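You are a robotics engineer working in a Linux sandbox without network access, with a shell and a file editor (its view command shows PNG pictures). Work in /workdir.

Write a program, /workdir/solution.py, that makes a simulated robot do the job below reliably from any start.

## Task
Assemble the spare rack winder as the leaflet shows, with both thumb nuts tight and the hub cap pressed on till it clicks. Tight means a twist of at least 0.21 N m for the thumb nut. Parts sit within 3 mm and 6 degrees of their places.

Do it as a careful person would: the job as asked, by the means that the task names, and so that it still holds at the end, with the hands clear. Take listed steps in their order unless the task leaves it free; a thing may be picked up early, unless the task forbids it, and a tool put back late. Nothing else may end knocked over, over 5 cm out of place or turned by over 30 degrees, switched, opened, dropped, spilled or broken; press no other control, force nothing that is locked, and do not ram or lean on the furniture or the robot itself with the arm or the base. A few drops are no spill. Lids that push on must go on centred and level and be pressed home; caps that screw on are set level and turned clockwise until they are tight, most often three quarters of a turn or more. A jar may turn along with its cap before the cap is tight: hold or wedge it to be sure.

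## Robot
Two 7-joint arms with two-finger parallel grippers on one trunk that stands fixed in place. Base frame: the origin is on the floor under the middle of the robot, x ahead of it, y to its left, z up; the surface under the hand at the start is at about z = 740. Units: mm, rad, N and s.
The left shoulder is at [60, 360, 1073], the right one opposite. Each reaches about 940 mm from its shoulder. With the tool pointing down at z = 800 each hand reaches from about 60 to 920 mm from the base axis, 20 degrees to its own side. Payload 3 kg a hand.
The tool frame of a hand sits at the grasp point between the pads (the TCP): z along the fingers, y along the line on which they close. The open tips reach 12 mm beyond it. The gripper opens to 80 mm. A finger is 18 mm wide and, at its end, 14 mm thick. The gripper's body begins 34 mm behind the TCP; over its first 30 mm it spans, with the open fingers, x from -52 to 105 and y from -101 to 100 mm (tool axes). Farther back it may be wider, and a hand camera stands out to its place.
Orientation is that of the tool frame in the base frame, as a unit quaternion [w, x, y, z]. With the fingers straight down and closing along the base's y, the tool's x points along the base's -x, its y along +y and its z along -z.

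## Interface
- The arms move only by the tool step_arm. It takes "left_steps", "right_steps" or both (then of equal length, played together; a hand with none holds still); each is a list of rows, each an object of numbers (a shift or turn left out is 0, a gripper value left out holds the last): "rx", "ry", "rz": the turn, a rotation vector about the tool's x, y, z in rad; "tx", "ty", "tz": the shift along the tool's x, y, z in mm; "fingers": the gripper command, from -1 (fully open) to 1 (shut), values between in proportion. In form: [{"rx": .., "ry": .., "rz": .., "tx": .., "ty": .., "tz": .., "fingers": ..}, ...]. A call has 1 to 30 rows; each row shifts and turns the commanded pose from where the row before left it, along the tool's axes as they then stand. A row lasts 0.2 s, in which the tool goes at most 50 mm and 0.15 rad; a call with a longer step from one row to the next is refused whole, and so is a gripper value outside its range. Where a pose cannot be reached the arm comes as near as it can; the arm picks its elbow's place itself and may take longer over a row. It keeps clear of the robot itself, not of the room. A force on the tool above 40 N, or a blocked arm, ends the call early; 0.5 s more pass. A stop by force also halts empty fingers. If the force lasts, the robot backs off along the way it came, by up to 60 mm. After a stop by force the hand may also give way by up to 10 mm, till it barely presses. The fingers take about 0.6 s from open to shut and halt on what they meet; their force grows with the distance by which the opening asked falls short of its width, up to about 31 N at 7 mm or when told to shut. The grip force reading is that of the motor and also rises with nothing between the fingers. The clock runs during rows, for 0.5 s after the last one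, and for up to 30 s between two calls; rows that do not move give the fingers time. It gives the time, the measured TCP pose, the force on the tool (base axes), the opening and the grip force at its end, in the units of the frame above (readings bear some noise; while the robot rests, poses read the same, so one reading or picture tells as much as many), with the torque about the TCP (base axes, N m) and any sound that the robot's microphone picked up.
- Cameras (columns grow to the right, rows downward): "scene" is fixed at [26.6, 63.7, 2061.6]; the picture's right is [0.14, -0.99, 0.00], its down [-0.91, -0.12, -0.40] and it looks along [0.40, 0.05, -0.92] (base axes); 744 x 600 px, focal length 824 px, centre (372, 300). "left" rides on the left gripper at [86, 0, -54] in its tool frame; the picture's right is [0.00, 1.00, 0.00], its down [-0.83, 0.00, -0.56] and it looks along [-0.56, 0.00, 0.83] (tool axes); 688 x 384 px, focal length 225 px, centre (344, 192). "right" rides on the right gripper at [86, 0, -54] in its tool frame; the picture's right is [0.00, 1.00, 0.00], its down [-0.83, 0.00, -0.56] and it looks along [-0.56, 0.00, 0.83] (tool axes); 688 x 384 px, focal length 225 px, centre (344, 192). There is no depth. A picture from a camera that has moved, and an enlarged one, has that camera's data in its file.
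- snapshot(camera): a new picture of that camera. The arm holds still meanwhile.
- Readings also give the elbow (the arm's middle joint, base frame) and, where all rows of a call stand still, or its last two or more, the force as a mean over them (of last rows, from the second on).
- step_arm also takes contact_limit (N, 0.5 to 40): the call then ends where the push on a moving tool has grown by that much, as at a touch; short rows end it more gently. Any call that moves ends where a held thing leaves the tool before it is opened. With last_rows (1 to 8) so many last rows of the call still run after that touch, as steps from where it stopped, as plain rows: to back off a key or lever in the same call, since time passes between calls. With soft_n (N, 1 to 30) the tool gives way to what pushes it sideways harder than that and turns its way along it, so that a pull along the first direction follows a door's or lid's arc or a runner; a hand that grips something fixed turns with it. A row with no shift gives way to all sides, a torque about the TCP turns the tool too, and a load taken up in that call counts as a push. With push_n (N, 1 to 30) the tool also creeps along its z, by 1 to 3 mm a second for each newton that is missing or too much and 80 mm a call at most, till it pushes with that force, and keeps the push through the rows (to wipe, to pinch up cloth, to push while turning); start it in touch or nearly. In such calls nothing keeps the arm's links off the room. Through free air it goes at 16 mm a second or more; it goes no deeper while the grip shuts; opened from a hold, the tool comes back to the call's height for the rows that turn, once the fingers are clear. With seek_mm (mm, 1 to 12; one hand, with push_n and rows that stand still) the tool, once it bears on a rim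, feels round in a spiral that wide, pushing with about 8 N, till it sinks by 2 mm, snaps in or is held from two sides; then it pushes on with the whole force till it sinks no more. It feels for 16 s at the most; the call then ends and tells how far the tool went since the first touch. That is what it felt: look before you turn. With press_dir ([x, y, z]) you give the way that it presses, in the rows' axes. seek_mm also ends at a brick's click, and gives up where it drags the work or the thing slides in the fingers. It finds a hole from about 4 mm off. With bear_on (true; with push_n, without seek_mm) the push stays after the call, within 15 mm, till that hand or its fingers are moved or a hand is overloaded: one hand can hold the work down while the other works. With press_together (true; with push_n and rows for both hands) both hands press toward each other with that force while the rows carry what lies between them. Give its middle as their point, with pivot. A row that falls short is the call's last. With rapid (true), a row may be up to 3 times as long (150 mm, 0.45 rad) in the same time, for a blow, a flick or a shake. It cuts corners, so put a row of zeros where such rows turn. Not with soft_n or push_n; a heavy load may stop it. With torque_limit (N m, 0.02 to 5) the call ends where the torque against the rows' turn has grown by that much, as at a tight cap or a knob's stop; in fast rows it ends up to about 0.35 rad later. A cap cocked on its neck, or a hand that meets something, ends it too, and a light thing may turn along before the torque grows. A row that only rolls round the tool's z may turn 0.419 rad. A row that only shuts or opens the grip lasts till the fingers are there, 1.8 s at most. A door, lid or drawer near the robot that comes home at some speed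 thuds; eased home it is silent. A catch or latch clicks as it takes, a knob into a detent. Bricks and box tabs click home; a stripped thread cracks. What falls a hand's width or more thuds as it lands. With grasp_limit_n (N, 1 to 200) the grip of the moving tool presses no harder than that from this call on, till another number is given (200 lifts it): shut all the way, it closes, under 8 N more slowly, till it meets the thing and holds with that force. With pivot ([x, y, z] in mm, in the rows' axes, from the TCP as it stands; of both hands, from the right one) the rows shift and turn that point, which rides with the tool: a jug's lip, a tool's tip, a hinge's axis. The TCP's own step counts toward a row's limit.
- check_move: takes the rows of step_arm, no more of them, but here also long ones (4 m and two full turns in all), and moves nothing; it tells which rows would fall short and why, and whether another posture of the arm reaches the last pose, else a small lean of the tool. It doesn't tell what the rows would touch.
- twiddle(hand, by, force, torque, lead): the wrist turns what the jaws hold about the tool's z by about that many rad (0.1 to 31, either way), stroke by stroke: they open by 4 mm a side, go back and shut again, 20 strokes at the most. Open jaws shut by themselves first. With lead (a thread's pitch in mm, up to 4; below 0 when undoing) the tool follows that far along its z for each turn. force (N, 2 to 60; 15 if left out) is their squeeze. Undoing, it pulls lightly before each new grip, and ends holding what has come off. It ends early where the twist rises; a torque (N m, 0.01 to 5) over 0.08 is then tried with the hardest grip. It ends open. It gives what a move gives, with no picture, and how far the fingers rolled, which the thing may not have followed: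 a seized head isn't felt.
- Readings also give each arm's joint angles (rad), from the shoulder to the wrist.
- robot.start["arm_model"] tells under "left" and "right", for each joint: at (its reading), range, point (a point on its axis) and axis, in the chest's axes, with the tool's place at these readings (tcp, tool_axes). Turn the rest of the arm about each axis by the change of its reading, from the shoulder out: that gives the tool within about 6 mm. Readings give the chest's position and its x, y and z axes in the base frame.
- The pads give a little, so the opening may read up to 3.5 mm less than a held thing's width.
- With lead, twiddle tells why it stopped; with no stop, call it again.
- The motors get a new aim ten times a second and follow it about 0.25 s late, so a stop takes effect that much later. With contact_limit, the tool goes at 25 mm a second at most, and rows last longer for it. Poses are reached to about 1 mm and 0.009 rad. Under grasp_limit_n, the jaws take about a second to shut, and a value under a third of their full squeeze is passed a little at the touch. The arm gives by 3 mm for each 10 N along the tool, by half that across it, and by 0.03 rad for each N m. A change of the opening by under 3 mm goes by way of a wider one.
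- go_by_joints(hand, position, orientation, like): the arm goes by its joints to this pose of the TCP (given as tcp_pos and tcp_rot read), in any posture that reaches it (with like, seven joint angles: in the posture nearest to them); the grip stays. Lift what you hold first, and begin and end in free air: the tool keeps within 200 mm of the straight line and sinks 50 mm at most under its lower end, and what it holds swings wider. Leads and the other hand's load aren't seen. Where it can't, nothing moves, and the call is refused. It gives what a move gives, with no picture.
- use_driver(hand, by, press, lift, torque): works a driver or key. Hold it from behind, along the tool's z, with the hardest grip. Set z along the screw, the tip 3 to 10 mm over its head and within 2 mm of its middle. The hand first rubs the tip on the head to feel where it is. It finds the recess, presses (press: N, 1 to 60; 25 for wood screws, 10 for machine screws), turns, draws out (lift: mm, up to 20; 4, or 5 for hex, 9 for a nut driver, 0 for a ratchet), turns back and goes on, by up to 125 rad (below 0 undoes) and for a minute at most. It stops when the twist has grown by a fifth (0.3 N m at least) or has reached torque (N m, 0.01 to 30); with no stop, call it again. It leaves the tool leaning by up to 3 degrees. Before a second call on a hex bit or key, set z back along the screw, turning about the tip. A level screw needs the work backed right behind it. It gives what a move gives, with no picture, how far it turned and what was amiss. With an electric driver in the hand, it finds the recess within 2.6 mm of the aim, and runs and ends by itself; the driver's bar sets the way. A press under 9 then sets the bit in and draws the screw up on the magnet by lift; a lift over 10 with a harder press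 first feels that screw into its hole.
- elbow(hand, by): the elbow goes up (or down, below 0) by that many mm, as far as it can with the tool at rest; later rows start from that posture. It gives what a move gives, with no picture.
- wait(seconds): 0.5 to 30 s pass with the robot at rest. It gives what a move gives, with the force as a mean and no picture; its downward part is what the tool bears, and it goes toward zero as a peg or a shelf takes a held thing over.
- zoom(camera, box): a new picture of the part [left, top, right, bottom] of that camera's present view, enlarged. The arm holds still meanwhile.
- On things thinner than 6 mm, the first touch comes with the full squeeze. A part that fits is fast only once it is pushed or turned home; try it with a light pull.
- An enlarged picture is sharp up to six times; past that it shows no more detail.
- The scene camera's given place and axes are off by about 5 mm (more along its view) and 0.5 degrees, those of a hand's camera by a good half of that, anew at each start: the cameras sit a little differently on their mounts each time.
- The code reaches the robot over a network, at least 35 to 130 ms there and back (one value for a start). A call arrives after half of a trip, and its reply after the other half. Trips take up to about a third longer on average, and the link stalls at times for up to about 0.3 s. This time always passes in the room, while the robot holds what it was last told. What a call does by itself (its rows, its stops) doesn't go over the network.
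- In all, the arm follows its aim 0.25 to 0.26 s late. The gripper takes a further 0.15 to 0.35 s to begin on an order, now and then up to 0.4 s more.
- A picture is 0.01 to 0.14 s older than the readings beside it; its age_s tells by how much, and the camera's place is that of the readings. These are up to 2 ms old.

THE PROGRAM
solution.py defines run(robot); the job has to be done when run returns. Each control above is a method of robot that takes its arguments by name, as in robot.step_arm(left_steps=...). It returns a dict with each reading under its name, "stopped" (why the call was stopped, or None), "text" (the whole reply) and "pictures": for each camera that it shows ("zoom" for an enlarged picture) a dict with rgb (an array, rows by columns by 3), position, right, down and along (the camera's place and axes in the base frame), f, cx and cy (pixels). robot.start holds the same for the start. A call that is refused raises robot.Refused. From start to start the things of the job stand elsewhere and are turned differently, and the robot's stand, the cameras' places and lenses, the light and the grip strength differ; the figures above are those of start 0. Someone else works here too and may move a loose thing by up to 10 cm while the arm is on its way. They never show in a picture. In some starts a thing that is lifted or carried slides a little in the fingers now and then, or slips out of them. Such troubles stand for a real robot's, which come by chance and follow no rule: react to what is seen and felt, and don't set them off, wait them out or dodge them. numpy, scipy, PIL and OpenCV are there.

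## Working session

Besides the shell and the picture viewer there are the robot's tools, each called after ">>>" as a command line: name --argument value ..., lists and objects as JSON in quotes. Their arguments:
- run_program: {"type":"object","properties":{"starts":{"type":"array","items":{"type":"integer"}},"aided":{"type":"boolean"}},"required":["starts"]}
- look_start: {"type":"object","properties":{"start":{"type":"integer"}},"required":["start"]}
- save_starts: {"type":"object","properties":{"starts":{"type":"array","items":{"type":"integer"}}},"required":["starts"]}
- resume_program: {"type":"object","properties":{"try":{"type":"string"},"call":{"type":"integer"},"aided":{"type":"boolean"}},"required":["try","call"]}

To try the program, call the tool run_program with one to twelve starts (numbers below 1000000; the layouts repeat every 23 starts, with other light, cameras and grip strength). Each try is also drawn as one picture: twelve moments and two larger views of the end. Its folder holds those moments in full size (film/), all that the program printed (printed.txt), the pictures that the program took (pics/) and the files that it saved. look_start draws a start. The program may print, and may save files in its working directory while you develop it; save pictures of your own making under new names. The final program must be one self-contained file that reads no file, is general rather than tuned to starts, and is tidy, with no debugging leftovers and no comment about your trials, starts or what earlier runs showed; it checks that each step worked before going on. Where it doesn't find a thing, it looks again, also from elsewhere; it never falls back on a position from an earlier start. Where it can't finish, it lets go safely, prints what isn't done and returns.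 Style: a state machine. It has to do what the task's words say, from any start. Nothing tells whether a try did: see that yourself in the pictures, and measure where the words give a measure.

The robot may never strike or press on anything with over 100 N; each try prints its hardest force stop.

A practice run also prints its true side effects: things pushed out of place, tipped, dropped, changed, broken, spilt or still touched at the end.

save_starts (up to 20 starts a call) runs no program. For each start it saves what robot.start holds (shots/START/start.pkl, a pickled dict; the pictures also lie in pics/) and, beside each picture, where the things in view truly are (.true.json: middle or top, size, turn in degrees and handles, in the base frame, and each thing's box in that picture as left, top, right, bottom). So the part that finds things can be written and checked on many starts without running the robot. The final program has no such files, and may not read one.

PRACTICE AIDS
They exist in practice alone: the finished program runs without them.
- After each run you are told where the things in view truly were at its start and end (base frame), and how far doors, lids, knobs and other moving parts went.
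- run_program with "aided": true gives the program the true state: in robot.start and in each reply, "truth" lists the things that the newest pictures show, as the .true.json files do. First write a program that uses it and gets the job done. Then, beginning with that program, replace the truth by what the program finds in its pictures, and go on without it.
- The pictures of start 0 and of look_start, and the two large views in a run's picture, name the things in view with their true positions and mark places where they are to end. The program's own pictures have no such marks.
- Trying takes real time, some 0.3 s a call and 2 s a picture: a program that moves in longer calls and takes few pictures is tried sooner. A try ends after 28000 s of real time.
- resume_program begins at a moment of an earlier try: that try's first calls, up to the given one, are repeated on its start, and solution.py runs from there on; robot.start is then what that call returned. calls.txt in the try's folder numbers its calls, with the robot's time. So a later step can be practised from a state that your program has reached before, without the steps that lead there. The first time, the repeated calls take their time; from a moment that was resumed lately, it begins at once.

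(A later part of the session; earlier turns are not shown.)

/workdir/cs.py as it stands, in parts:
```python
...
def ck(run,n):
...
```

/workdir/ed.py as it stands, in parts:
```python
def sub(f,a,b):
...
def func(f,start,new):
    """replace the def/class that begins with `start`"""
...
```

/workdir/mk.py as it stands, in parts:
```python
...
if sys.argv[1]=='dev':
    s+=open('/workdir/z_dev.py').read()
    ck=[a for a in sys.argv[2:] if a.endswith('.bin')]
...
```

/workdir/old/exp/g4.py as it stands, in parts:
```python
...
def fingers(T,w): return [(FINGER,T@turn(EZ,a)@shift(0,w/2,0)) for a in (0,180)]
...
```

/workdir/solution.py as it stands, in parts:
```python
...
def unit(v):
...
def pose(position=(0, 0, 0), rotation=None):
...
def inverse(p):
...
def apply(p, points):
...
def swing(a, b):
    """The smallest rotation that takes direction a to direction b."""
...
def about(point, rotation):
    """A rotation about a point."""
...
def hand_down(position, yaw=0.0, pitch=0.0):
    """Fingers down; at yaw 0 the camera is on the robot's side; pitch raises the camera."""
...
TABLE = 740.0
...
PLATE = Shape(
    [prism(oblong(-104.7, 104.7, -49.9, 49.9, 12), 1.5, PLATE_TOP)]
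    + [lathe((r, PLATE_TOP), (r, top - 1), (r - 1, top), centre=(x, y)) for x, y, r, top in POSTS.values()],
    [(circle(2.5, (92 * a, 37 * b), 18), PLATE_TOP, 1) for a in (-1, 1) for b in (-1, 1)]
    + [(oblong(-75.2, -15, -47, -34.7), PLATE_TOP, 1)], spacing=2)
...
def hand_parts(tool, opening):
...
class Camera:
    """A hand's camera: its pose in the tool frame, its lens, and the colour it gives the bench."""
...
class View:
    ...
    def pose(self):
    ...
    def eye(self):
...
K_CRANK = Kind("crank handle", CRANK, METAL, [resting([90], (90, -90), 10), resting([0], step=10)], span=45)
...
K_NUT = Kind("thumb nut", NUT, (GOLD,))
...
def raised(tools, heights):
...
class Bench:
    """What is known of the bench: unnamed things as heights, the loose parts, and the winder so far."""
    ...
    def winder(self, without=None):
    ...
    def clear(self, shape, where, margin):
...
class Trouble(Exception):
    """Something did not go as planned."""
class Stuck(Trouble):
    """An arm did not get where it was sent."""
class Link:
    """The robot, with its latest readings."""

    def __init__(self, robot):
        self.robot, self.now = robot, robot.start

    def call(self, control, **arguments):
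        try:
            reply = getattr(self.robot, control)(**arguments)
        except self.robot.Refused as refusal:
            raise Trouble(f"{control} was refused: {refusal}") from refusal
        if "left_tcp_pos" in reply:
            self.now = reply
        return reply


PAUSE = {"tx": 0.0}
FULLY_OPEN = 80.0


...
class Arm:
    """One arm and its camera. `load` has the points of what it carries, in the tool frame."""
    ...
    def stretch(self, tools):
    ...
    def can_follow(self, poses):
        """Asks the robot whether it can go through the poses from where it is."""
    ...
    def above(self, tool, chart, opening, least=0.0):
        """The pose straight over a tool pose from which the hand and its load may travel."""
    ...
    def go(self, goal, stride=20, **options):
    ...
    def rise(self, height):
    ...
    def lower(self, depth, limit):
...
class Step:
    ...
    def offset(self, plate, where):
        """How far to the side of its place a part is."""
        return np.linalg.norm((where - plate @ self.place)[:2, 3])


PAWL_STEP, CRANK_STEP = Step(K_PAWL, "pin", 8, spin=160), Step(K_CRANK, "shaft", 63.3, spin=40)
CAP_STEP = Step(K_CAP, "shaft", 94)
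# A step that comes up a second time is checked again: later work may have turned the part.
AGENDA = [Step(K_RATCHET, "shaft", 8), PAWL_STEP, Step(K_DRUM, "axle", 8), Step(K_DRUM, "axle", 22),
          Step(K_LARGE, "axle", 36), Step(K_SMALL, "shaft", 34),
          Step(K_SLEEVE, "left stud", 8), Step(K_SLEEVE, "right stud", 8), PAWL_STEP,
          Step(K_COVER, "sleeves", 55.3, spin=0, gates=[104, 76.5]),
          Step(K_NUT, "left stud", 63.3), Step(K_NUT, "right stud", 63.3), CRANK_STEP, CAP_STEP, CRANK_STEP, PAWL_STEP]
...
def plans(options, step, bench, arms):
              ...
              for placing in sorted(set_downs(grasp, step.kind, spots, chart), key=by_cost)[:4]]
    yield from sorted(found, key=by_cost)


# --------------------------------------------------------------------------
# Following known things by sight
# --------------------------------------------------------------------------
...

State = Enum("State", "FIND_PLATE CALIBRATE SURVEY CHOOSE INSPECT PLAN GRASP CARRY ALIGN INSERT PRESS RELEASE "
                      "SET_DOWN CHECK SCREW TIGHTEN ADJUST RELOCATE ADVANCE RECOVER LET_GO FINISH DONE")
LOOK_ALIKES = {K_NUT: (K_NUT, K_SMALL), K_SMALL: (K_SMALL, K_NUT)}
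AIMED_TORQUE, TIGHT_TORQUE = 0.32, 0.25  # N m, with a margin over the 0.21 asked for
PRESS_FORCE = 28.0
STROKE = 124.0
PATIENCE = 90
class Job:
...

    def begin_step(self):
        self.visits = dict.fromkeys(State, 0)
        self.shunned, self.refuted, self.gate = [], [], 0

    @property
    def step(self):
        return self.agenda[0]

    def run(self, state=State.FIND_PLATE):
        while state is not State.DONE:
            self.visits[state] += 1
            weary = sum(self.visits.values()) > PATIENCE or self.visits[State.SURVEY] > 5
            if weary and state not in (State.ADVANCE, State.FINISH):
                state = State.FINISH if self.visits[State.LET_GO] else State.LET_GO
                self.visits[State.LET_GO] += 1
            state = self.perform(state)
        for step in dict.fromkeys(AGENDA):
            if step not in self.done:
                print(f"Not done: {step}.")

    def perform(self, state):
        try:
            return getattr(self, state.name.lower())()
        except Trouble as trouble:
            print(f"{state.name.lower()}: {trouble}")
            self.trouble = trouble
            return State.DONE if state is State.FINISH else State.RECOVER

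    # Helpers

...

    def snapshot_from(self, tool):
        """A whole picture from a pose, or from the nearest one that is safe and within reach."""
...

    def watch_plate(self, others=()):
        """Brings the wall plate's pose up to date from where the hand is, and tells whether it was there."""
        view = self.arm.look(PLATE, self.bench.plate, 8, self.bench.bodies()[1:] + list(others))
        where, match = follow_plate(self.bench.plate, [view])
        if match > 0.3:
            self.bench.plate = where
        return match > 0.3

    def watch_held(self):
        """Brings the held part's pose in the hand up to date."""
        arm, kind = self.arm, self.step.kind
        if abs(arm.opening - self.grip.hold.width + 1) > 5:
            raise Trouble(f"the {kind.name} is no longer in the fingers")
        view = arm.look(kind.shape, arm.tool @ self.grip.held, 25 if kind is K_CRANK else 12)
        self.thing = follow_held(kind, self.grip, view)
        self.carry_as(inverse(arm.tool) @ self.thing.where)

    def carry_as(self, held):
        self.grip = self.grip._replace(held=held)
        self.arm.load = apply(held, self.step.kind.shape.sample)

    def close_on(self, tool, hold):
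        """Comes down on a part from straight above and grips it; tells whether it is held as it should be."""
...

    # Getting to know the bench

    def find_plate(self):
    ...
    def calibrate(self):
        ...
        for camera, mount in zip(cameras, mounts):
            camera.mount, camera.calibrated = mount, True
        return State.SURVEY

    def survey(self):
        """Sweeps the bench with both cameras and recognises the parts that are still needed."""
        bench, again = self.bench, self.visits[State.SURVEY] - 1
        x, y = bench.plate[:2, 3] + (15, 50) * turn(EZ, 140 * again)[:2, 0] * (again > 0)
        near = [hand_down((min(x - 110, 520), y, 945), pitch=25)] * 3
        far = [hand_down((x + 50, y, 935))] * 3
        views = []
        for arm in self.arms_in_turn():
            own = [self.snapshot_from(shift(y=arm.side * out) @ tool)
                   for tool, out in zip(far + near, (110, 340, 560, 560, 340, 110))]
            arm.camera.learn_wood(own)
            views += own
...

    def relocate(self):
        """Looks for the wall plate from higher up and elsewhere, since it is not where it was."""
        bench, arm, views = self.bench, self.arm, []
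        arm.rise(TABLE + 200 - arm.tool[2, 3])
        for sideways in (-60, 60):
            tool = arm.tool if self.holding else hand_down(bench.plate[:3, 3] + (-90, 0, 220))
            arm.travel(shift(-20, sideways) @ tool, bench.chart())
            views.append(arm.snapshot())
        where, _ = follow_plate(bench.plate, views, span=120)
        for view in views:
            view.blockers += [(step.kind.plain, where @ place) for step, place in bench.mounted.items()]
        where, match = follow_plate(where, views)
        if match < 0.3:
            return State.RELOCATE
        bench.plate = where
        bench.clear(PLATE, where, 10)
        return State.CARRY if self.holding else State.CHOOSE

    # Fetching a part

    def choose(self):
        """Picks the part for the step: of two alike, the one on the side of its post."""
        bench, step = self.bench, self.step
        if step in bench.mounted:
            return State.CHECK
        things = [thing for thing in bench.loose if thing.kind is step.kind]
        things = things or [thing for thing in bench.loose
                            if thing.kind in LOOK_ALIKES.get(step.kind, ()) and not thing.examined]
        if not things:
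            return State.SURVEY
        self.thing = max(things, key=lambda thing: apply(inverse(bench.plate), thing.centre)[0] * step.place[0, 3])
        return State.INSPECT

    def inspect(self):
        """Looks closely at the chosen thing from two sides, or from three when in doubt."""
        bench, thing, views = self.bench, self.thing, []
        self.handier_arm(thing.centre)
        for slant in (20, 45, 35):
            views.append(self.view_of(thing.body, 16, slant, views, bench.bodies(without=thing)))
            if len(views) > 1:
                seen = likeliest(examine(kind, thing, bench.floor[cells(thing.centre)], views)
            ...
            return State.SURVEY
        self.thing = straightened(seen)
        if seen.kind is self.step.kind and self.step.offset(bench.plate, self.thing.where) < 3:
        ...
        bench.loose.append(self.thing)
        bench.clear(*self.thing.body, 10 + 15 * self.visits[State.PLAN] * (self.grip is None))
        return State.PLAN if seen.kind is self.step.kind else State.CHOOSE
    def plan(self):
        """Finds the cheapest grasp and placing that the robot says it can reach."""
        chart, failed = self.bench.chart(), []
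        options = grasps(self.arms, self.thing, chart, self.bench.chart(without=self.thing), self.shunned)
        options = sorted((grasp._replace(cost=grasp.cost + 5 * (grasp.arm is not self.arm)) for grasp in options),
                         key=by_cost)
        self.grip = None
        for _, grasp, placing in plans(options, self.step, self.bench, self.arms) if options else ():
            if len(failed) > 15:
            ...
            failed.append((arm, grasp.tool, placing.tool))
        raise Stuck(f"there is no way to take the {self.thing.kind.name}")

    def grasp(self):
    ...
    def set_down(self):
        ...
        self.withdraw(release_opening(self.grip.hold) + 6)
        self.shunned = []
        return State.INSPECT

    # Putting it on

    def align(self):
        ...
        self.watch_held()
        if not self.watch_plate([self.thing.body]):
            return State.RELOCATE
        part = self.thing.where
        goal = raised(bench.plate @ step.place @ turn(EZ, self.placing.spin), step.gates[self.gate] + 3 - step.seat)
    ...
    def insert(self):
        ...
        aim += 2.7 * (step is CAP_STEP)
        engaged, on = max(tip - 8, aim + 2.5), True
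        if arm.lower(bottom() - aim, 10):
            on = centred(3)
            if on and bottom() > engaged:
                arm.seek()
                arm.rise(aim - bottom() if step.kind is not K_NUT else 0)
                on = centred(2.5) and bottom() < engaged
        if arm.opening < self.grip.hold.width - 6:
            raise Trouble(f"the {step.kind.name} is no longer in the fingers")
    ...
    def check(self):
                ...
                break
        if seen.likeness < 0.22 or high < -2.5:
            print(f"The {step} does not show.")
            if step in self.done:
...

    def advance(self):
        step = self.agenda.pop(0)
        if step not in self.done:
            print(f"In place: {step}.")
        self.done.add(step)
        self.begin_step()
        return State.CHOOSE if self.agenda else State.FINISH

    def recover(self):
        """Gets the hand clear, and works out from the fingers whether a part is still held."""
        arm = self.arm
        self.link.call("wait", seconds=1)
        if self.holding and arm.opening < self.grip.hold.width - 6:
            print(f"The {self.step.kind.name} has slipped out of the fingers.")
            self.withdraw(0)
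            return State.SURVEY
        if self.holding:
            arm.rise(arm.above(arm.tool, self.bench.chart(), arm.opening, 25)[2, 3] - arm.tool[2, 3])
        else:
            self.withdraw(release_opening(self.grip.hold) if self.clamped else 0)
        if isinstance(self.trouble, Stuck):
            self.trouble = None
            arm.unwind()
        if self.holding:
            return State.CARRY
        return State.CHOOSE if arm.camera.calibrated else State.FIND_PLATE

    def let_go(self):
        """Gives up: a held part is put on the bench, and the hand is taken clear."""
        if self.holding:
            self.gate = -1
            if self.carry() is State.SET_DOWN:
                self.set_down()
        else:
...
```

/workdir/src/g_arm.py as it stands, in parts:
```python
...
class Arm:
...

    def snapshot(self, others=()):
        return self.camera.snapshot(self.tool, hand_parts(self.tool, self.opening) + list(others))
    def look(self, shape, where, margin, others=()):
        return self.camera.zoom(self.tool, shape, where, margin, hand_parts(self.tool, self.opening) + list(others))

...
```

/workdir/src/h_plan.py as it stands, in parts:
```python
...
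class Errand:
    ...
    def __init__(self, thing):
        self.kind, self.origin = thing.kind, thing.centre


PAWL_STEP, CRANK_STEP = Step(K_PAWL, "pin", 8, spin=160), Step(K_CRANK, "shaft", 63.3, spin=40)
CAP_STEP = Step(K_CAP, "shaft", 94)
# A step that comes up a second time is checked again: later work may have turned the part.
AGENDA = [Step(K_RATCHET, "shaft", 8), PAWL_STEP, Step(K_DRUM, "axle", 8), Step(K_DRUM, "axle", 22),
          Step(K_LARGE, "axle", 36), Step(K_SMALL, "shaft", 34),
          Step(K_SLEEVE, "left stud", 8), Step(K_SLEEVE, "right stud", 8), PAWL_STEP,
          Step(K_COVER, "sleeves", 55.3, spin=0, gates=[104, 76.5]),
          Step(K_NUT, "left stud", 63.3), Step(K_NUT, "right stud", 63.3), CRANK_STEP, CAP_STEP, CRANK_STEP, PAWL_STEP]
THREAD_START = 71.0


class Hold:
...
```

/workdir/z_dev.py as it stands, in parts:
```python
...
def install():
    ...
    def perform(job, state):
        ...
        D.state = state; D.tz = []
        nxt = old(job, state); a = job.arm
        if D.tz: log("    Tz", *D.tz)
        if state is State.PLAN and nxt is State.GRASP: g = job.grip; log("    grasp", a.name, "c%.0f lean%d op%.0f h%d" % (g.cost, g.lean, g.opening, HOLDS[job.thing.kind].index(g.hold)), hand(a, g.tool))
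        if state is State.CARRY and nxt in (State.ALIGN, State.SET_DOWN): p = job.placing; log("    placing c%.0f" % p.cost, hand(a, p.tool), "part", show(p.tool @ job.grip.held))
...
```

```bash
cd /workdir && cat > e21.py <<'EOF'
from ed import *
sub('j','''State = Enum("State", "FIND_PLATE CALIBRATE SURVEY CHOOSE INSPECT PLAN GRASP CARRY ALIGN INSERT PRESS RELEASE "
                      "SET_DOWN CHECK SCREW TIGHTEN ADJUST RELOCATE ADVANCE RECOVER LET_GO FINISH DONE")''',
'''State = Enum("State", "FIND_PLATE CALIBRATE SURVEY CHOOSE INSPECT PLAN MAKE_ROOM GRASP CARRY ALIGN INSERT PRESS "
                      "RELEASE SET_DOWN CHECK SCREW TIGHTEN ADJUST RELOCATE ADVANCE RECOVER LET_GO FINISH DONE")''')
func('j','    def __init__(self, robot):','''
    def __init__(self, robot):
        self.link = Link(robot)
        self.arms = [Arm(self.link, "left"), Arm(self.link, "right")]
        self.arm = self.arms[0]
        self.scene = Camera(self.link, "scene", np.eye(4))
        self.bench = Bench()
        self.agenda = list(AGENDA)
        self.done = set()       # steps that were seen to be right
        self.fastened = set()   # steps whose nut was felt tight, or whose cap was heard to click
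        self.errands = []       # (step, kind) for each part that was moved for the sake of a step
        self.views = []         # views that are kept for the next state
        self.thing = self.grip = self.placing = self.trouble = None
        self.holding = self.clamped = self.relocated = False
        self.begin_step()
''')
func('j','    def begin_step(self):','''
    def begin_step(self):
        self.visits = dict.fromkeys(State, 0)
        self.shunned, self.refuted, self.pushed = [], [], []
        self.gate, self.slipped = 0, False
''')
func('j','    def run(self, state','''
    def run(self, state=State.FIND_PLATE):
        while state is not State.DONE:
            self.visits[state] += 1
            weary = sum(self.visits.values()) > PATIENCE or self.visits[State.SURVEY] > 6
            if weary and state not in (State.ADVANCE, State.FINISH):
                state = State.FINISH if self.visits[State.LET_GO] else State.LET_GO
                self.visits[State.LET_GO] += 1
            state = self.perform(state)
        for step in dict.fromkeys(AGENDA):
            if step not in self.done:
                print(f"Not done: {step}.")
''')
func('j','    def perform(self, state):','''
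    def perform(self, state):
        try:
            return getattr(self, state.name.lower())()
        except (Trouble, ArithmeticError, ValueError, IndexError, cv2.error) as trouble:
            print(f"{state.name.lower()}: {trouble}")
            self.trouble = trouble
            return State.DONE if state is State.FINISH else State.RECOVER
''')
func('j','    def watch_plate(self','''
    def watch_plate(self, others=()):
        """Brings the wall plate's pose up to date. Tells whether it was seen, now or just before from elsewhere."""
        view = self.arm.look(PLATE, self.bench.plate, 8, self.bench.bodies()[1:] + list(others))
        where, match = follow_plate(self.bench.plate, [view])
        seen = match > 0.3 and not is_hidden(PLATE, where, view)
        if seen:
            self.bench.plate = where
        known, self.relocated = seen or self.relocated, False
        return known
''')
func('j','    def watch_held(self','''
    def watch_held(self):
        """Brings the held part's pose in the hand up to date."""
        arm, kind = self.arm, self.step.kind
        if abs(arm.opening - self.grip.hold.width + 1) > 5:
            raise Trouble(f"the {kind.name} is no longer in the fingers")
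        expected = arm.tool @ self.grip.held
        views = [arm.look(kind.shape, expected, 25 if kind is K_CRANK else 12)]
        if kind is K_CRANK and self.scene.calibrated:
            views.append(self.scene.zoom(np.eye(4), kind.shape, expected, 30, arm.bodies()))
        self.thing = follow_held(kind, self.grip, views)
        self.carry_as(inverse(arm.tool) @ self.thing.where)
''')
sub('j','''    # Getting to know the bench
''','''    def run_errand(self, thing):
        """Puts the moving of a loose thing ahead of the present step."""
        print(f"The {thing.kind.name} is moved to a free spot first.")
        self.errands.append((self.step, thing.kind))
        self.agenda.insert(0, Errand(thing))
        self.begin_step()
        return State.CHOOSE

    def movable_near(self, point):
        """The loose things near a point that may yet be moved for the sake of the present step."""
        if isinstance(self.step, Errand):
            return []
        return [thing for thing in self.bench.neighbours(point, 140)
                if thing is not self.thing and (self.step, thing.kind) not in self.errands]

    # Getting to know the bench
''')
sub('j','''            camera.mount, camera.calibrated = mount, True
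        return State.SURVEY
''','''            camera.mount, camera.calibrated = mount, True
        self.calibrate_scene()
        return State.SURVEY

    def calibrate_scene(self):
        """Turns the scene camera's given axes till it sees the wall plate where the hands do."""
        plate = self.bench.plate
        self.arm.park(self.bench.chart())
        view = self.scene.zoom(np.eye(4), PLATE, plate, 40)
        seen, match = follow_plate(plate, [view], span=30)
        if match > 0.3:
            correction = swing(seen[:3, 3] - view.eye, plate[:3, 3] - view.eye)
            self.scene.mount, self.scene.calibrated = about(view.eye, correction) @ self.scene.mount, True
''')
func('j','    def relocate(self):','''
    def relocate(self):
        """Looks for the wall plate from higher up and from both sides, since it does not show where it was."""
        bench, arm, views = self.bench, self.arm, []
        arm.rise(TABLE + 200 - arm.tool[2, 3])
        middle = arm.tool if self.holding else hand_down(bench.plate[:3, 3] + (-90, 0, 220))
        for sideways in (-70, 70):
            tool = pose(sideways * unit(middle[:3, 1] * (1, 1, 0))) @ middle
            held = [(self.step.kind.plain, self.grip.held)] if self.holding else []
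            views.append(self.snapshot_from(tool, held))
        where, _ = follow_plate(bench.plate, views, span=120)
        for view in views:
            view.blockers += [(step.kind.plain, where @ place) for step, place in bench.mounted.items()]
        where, match = follow_plate(where, views)
        if match < 0.3 and self.visits[State.RELOCATE] % 3:
            return State.RELOCATE
        if match < 0.3:
            raise Trouble("the wall plate does not show")
        bench.plate, self.relocated = where, True
        bench.clear(PLATE, where, 10)
        return State.CARRY if self.holding else State.CHOOSE
''')
func('j','    def snapshot_from(self','''
    def snapshot_from(self, tool, held=()):
        """A whole picture from a pose, or from the nearest one that is safe and within reach."""
        arm, chart = self.arm, self.bench.chart()
        while arm.stretch(tool) > 690:
            tool = pose(20 * unit((arm.shoulder - tool[:3, 3]) * (1, 1, 0))) @ tool
        arm.travel(arm.above(tool, chart, FULLY_OPEN), chart, None if held else FULLY_OPEN)
        return arm.snapshot([(shape, arm.tool @ where) for shape, where in held])
''')
func('j','    def choose(self):','''
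    def choose(self):
        """Picks the part for the step, after moving away any other that it would put out of reach."""
        bench, step = self.bench, self.step
        if step in bench.mounted:
            return State.CHECK
        things = [thing for thing in bench.loose if thing.kind is step.kind]
        things = things or [thing for thing in bench.loose
                            if thing.kind in LOOK_ALIKES.get(step.kind, ()) and not thing.examined]
        if not things:
            return State.SURVEY
        self.thing = max(things, key=lambda thing: step.preference(bench.plate, thing))
        for body in step.bodies(bench.plate):
            for thing in self.movable_near(apply(body[1], body[0].centre)):
                level = straightened(thing, 15)
                later = hardship(self.arms, level, bench, [thing, self.thing], [body])
                if later > 100 and hardship(self.arms, level, bench, [thing]) < min(later - 40, 200):
                    return self.run_errand(thing)
        return State.INSPECT
''')
sub('j','self.thing = straightened(seen)','self.thing = straightened(seen, 6)')
sub('j','bench.clear(*self.thing.body, 10 + 15 * self.visits[State.PLAN] * (self.grip is None))','bench.clear(*self.thing.body, 10)')
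sub('j','''        chart, failed = self.bench.chart(), []
        options = grasps(''','''        if len(self.shunned) >= 3:
            return State.MAKE_ROOM
        chart, failed = self.bench.chart(), []
        options = grasps(''')
sub('j','''        self.grip = None
        for _, grasp, placing in plans''','''        for _, grasp, placing in plans''')
sub('j','''        raise Stuck(f"there is no way to take the {self.thing.kind.name}")
''','''        return State.MAKE_ROOM

    def make_room(self):
        """For a part that can't be gripped: moves a loose neighbour away, or else pushes it with the shut fingers."""
        bench, thing, chart = self.bench, self.thing, self.bench.chart()
        self.shunned = []
        now = min(hardship(self.arms, thing, bench, [thing]), 200)
        for other in self.movable_near(thing.centre):
            if (hardship(self.arms, thing, bench, [thing, other]) < now - 40
                    and hardship(self.arms, straightened(other, 15), bench, [other]) < 150):
                return self.run_errand(other)
        for nudge in nudges(self.arms, thing, bench, self.pushed)[:8]:
            arm = self.use(nudge.arm)
            if arm.can_follow(self.way(arm.tool, nudge.tool, 0, chart) + [pose(nudge.way) @ nudge.tool]):
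                break
        else:
            bench.clear(*thing.body, 25)
            raise Stuck(f"there is no way to take the {thing.kind.name}")
        print(f"The {thing.kind.name} is pushed to where it can be gripped.")
        direction = unit(nudge.way)
        self.pushed.append(direction)
        arm.travel(arm.above(nudge.tool, chart, 0, 25), chart, 0)
        if self.come_down(nudge.tool, 4):
            arm.go(pose(nudge.way) @ arm.tool, stride=5, contact_limit=8)
            gone = (arm.tool - nudge.tool)[:3, 3] @ direction
            thing.where = pose(max(gone - nudge.gap, 0) * direction) @ thing.where
            arm.go(pose(-min(gone, 5) * direction) @ arm.tool)
        self.withdraw(0)
        return State.INSPECT
''')
func('j','    def close_on(self','''
    def come_down(self, tool, limit):
        """Comes down to a pose from straight above; tells whether it got there without a touch of so many newtons."""
        arm = self.arm
        arm.settle(raised(tool, arm.tool[2, 3] - tool[2, 3]))
        arm.lower(arm.tool[2, 3] - tool[2, 3], limit)
        return arm.tool[2, 3] <= tool[2, 3] + 3

    def close_on(self, tool, hold):
        """Comes down on a part and grips it; tells whether it is held as it should be."""
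        arm, opening = self.arm, self.arm.opening
        self.clamped = True
        if not self.come_down(tool, 6):
            return False
        arm.grip(0)
        if -5 < arm.opening - hold.width < 3:
            return True
        arm.grip(opening)
        return False
''')
sub('j','''        self.shunned = []
        return State.INSPECT

    # Putting it on''','''        self.shunned = []
        return State.ADVANCE if isinstance(self.step, Errand) else State.INSPECT

    # Putting it on''')
sub('j','''        if not self.watch_plate([self.thing.body]):
            return State.RELOCATE
        part''','''        if not self.watch_plate([self.thing.body]) and self.gate == 0:
            return State.RELOCATE
        part''')
sub('j','''        if arm.lower(bottom() - aim, 10):
            on = centred(3)
            if on and bottom() > engaged:
                arm.seek()
                arm.rise(aim - bottom() if step.kind is not K_NUT else 0)
                on = centred(2.5) and bottom() < engaged
''','''        if arm.lower(bottom() - aim, bears):
            on = centred(3)
            if on and bottom() > engaged and bears > SEEK_FORCE:
                arm.seek()
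                arm.rise(aim - bottom() if step.kind is not K_NUT else 0)
                on = centred(5)
            on = on and bottom() < engaged
''')
sub('j','''        engaged, on = max(tip - 8, aim + 2.5), True
''','''        engaged, on, bears = max(tip - 8, aim + 2.5), True, self.grip.hold.bears
''')
sub('j','''PRESS_FORCE = 28.0
''','''PRESS_FORCE, SEEK_FORCE = 28.0, 8.0
''')
sub('j','''        if seen.likeness < 0.22 or high < -2.5:
''','''        if seen.likeness < (0.33 if self.slipped else 0.22):
''')
func('j','    def advance(self):','''
    def advance(self):
        step = self.agenda.pop(0)
        if step in AGENDA and step not in self.done:
            print(f"In place: {step}.")
            self.done.add(step)
        self.begin_step()
        return State.CHOOSE if self.agenda else State.FINISH
''')
func('j','    def recover(self):','''
    def recover(self):
        """Gets the hand clear, and works out from the fingers whether a part is still held."""
        bench, arm, step = self.bench, self.arm, self.step
        self.link.call("wait", seconds=1)
        if self.holding and arm.opening < self.grip.hold.width - 6:
            print(f"The {step.kind.name} has slipped out of the fingers.")
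            self.slipped, over_post = True, step.offset(bench.plate, arm.tool @ self.grip.held) < 15
            if over_post:
                bench.mounted[step] = step.place
            self.withdraw(0)
            return State.CHECK if over_post else State.SURVEY
        if self.holding:
            arm.rise(arm.above(arm.tool, bench.chart(), arm.opening, 25)[2, 3] - arm.tool[2, 3])
        else:
            self.withdraw(release_opening(self.grip.hold) if self.clamped else 0)
        if isinstance(self.trouble, Stuck):
            self.trouble = None
            arm.unwind()
        if self.holding:
            return State.CARRY
        if isinstance(step, Errand) and self.visits[State.RECOVER] > 1:
            return State.ADVANCE
        return State.CHOOSE if arm.camera.calibrated else State.FIND_PLATE
''')
sub('j','''            self.withdraw(release_opening(self.grip.hold) if self.clamped else 0)
        return State.FINISH
''','''            self.withdraw(release_opening(self.grip.hold) if self.clamped else 0)
        return State.ADVANCE if isinstance(self.step, Errand) and not self.holding else State.FINISH
''')
sub('h','''        return np.linalg.norm((where - plate @ self.place)[:2, 3])
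''','''        return np.linalg.norm((where - plate @ self.place)[:2, 3])

    def preference(self, plate, thing):
        """Of two alike parts, the one on the side of the post is taken."""
        return apply(inverse(plate), thing.centre)[0] * self.place[0, 3]

    def bodies(self, plate):
        """What the step adds to the winder."""
        return [(self.kind.plain, plate @ self.place)]
''')
sub('h','''        self.kind, self.origin = thing.kind, thing.centre
''','''        self.kind, self.origin = thing.kind, thing.centre

    def __str__(self):
        return f"{self.kind.name} to a free spot"

    def offset(self, plate, where):
        return np.inf

    def preference(self, plate, thing):
        return -np.linalg.norm(thing.centre - self.origin)

    def bodies(self, plate):
        return []
''')
sub('h','''    yield from sorted(found, key=by_cost)



# The shut''','''    yield from sorted(found, key=by_cost)


# The shut''')
func('g','    def snapshot(self, others','''
    def bodies(self):
        return hand_parts(self.tool, self.opening)

    def snapshot(self, others=()):
        return self.camera.snapshot(self.tool, self.bodies() + list(others))
''')
sub('g','''margin, hand_parts(self.tool, self.opening) + list(others))''','''margin, self.bodies() + list(others))''')
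sub('z_dev.py','''        nxt = old(job, state); a = job.arm
''','''        nxt = old(job, state); a = job.arm
        if nxt is State.RECOVER and job.trouble is not None and not isinstance(job.trouble, Trouble): log("".join(traceback.format_exception(job.trouble)))
''')
EOF
python e21.py && python mk.py dev && python -m pyflakes solution.py 2>&1 | head; cat dev.py; cat n1.py
```

```text
python3.13: No module named pyflakes
import glob,pickle,sys,time
for f in sorted(glob.glob('/workdir/src/[a-y]_*.py')): exec(compile(open(f).read(),f,'exec'))
from mont import mont
from PIL import Image
import ds
np.set_printoptions(precision=2,suppress=True,linewidth=200)
def draw(view,items,up=1,color=(0,255,0)):
    im=cv2.resize(np.clip(255*(view.rgb/255.)**0.75,0,255).astype(np.uint8),None,fx=up,fy=up,interpolation=cv2.INTER_CUBIC)
    for shape,where in items:
        _,uv,n,w=trace(shape,where,view)
        for p in uv*up-0.5: cv2.circle(im,(int(round(p[0]*16)),int(round(p[1]*16))),12,color,-1,cv2.LINE_AA,4)
    return im
def pk(name,cams,run='006_start0'):
    d=pickle.load(open(f'/workdir/runs/{run}/my_{name}.pkl','rb'))
    return d
def geofit(build,params,free,poses,views,reaches,cams=(),posefree=None,verbose=True):
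    """views: list of (pose index, View). Joint fit of shape params, poses and camera errors."""
    params=dict(params); poses=list(poses)
    for reach in reaches:
        sh=build(**params); d=[]
        for k in free:
            s2=build(**{**params,k:params[k]+0.003})
            d.append((s2.points-sh.points)/0.003 if s2.points.shape==sh.points.shape else np.zeros_like(sh.points))
        n=len(free)+6*len(poses)+6*len(cams); H=np.eye(n)*0.05; g=np.zeros(n); res=[]
        for i,v in views:
            W=poses[i]; pts,push,mis,w=edge_equations(sh,W,v,reach)
            idx,_=sh.visible(apply(inverse(W),v.eye)); idx=idx[v.shows(apply(W,sh.points[idx]))]
            J=np.zeros((len(pts),n))
            for k in range(len(free)): J[:,k]=((d[k][idx]@W[:3,:3].T)*push).sum(1)
            o=len(free)+6*i; J[:,o:o+6]=np.hstack([push,np.cross(pts-W[:3,3],push)/30])*(1 if posefree is None else np.array(posefree))
            if v.camera in cams:
                o=len(free)+6*len(poses)+6*cams.index(v.camera); R=v.pose[:3,:3]
                J[:,o:o+6]=-np.hstack([push@R,np.cross(pts-v.eye,push)@R/200])
            H+=J.T@(J*w[:,None]); g+=J.T@(w*mis); res.append(np.sqrt((w*mis**2).sum()/w.sum()))
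        x=np.linalg.solve(H,g)
        for k,name in enumerate(free): params[name]+=x[k]
        for i in range(len(poses)):
            o=len(free)+6*i; poses[i]=moved(poses[i],x[o:o+6]/[1,1,1,30,30,30],poses[i][:3,3])
        for i,c in enumerate(cams):
            o=len(free)+6*len(poses)+6*i; c.mount=c.mount@pose(x[o:o+3],from_rotvec(x[o+3:o+6]/200))
    if verbose:
        print({k:round(float(v),2) for k,v in params.items()},'rms',np.array(res))
        for W in poses: print(' pose',W[:3,3],np.degrees(to_rotvec(W)))
        for c in cams: print(' cam',c.mount[:3,3],np.degrees(to_rotvec(inverse(MOUNT)@c.mount)))
    return params,poses

MOUNT=pose((86,0,-54),Rotation.from_matrix(np.array([[0,1,0],[-.8262,0,-.5634],[-.5634,0,.8262]]).T).as_matrix())
def tcp(st,h):
    q=list(st[h+'_tcp_rot']); return pose(st[h+'_tcp_pos'],Rotation.from_quat(q[1:]+q[:1]).as_matrix())
def newcam(m=None):
    c=Camera.__new__(Camera); c.mount=MOUNT.copy() if m is None else m; c.f=224.9; c.middle=np.array([344.,192]); c.wood=None; return c
def handof(d): return min(('left','right'),key=lambda h:np.linalg.norm((tcp(d['state'],h)@MOUNT)[:3,3]-d['position']))
def mkview(d,cams):
    h=handof(d); T=tcp(d['state'],h); v=View(d,cams[h],T); v.hand=h; v.opening=d['state'][h+'_opening']
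    v.blockers=hand_parts(T,v.opening)
    return v
def ortho(v,W,half,res,z=0,grid=5):
    xs=np.arange(-half[0],half[0],res)+res/2; ys=np.arange(half[1],-half[1],-res)-res/2
    X,Y=np.meshgrid(xs,ys); P=apply(W,np.stack([X,Y,0*X+z],-1))
    im=sample(v.rgb,v.project(P)); im=np.clip(255*(im/255.)**0.65,0,255).astype(np.uint8).copy()
    for g in np.arange(-200,201,grid):
        c=(255,255,0) if g==0 else (0,255,255)
        x=int((g+half[0])/res); y=int((half[1]-g)/res)
        if 0<=x<im.shape[1]: im[::4,x]=c
        if 0<=y<im.shape[0]: im[y,::4]=c
    return im

LC=np.array([(150,100,50),(200,200,140),(0,160,0),(255,200,0),(255,0,0),(0,0,255),(255,255,255),(0,220,220),(255,0,255),(0,0,0),(90,90,120)],np.uint8)
def load007(r):
    D=ds.load(r); C={h:newcam() for h in('left','right')}
    V={n:mkview(d,C) for n,d in D['pics'].items()}
    for h in C: C[h].learn_wood([v for n,v in V.items() if n.startswith('sv') and v.hand==h])
    return D,C,V
def bundle(items,cams,reaches):
    for reach in reaches:
        n=6*len(items)+6*len(cams); H=np.eye(n)*0.3; g=np.zeros(n)
        for i,(sh,W,V) in enumerate(items):
            H[6*i+2:6*i+5,6*i+2:6*i+5]+=np.eye(3)*1e4
            for v in V:
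                pts,push,mis,w=edge_equations(sh,W,v,reach)
                J=np.zeros((len(pts),n)); o=6*i; J[:,o:o+6]=np.hstack([push,np.cross(pts-W[:3,3],push)/30])
                o=6*len(items)+6*cams.index(v.camera); R=v.pose[:3,:3]
                J[:,o:o+6]=-np.hstack([push@R,np.cross(pts-v.eye,push)@R/200])
                H+=J.T@(J*w[:,None]); g+=J.T@(w*mis)
        x=np.linalg.solve(H,g)
        for i,it in enumerate(items): it[1]=moved(it[1],x[6*i:6*i+6]/[1,1,1,30,30,30],it[1][:3,3])
        for i,c in enumerate(cams):
            o=6*len(items)+6*i; c.mount=c.mount@pose(x[o:o+3],from_rotvec(x[o+3:o+6]/200))
def calibrated(r):
    import os
    D,C,V=load007(r); f=r.replace('data.pkl','mounts.pkl')
    if not os.path.exists(f):
        PX,PY=D['plate']; vs=[v for n,v in V.items() if n.startswith(('sv','plate'))]
        it=[[PLATE,shift(PX,PY,740)@turn(EZ,-90),vs]]
        bundle(it,list(C.values()),(6,6,5,4,3,3,2,2,1.5,1,1,.7,.7))
        print(r,it[0][1][:3,3]-[PX,PY,740],heading(it[0][1][:3,0]),[(c.mount[:3,3],np.degrees(to_rotvec(c.mount@inverse(MOUNT)))) for c in C.values()],agreement(PLATE,it[0][1],vs))
        pickle.dump({h:C[h].mount for h in C},open(f,'wb'))
    for h,m in pickle.load(open(f,'rb')).items(): C[h].mount=m
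    return D,C,V
from cs import *
def stuck():
    for r,n in [('020_start6',28),('020_start7',22),('020_start12',51),('020_start14',163)]:
        job,_=ck(r,n); yield r,job
if __name__=='__main__':
  for r,job in stuck():
    t=time.time(); N=nudges(job.arms,job.thing,job.bench,[]); print(r,job.thing.centre,'%.1fs'%(time.time()-t))
    for n in N[:6]:
        there=Thing(job.thing.kind,pose(n.way-4*unit(n.way))@job.thing.where)
        print('   c%.0f'%n.cost,n.arm.name,n.tool[:3,3].round(),'tilt %.0f'%tilt_of(-n.tool[:3,2]),'roll %.2f'%n.tool[2,1],n.way.round(),hardship(job.arms,there,job.bench,[job.thing]))
    for nb in job.bench.neighbours(job.thing.centre,170)[1:]: print('   without',nb.kind.name,hardship(job.arms,job.thing,job.bench,[job.thing,nb]))
```

```bash
cd /workdir && export OMP_NUM_THREADS=1 && cat > c1.py <<'EOF'
from cs import *
import sys
for run in sys.argv[1:]:
    seen=set()
    for l in open('runs/'+run+'/log.txt'):
        if l[0].isdigit() and l.split()[1]=='CHOOSE':
            n=int(l.split()[0]); job,_=ck(run,n)
            if job.step in seen: continue
            seen.add(job.step); job.errands=[]
            t=time.time(); s=job.choose()
            if s is State.CHOOSE or time.time()-t>4: print(run,n,job.agenda[:2][-1],s,'%.1fs'%(time.time()-t))
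EOF
time python c1.py $(ls runs | grep ^020_)
```

```text
The hub cap is moved to a free spot first.
020_start14 148 crank handle on the shaft State.CHOOSE 0.4s
real	1m28.703s
user	1m17.754s
sys	0m9.770s
```

```bash
cd /workdir && python mk.py dev && cp -r src old/src_021
```

```text
(no output)
```

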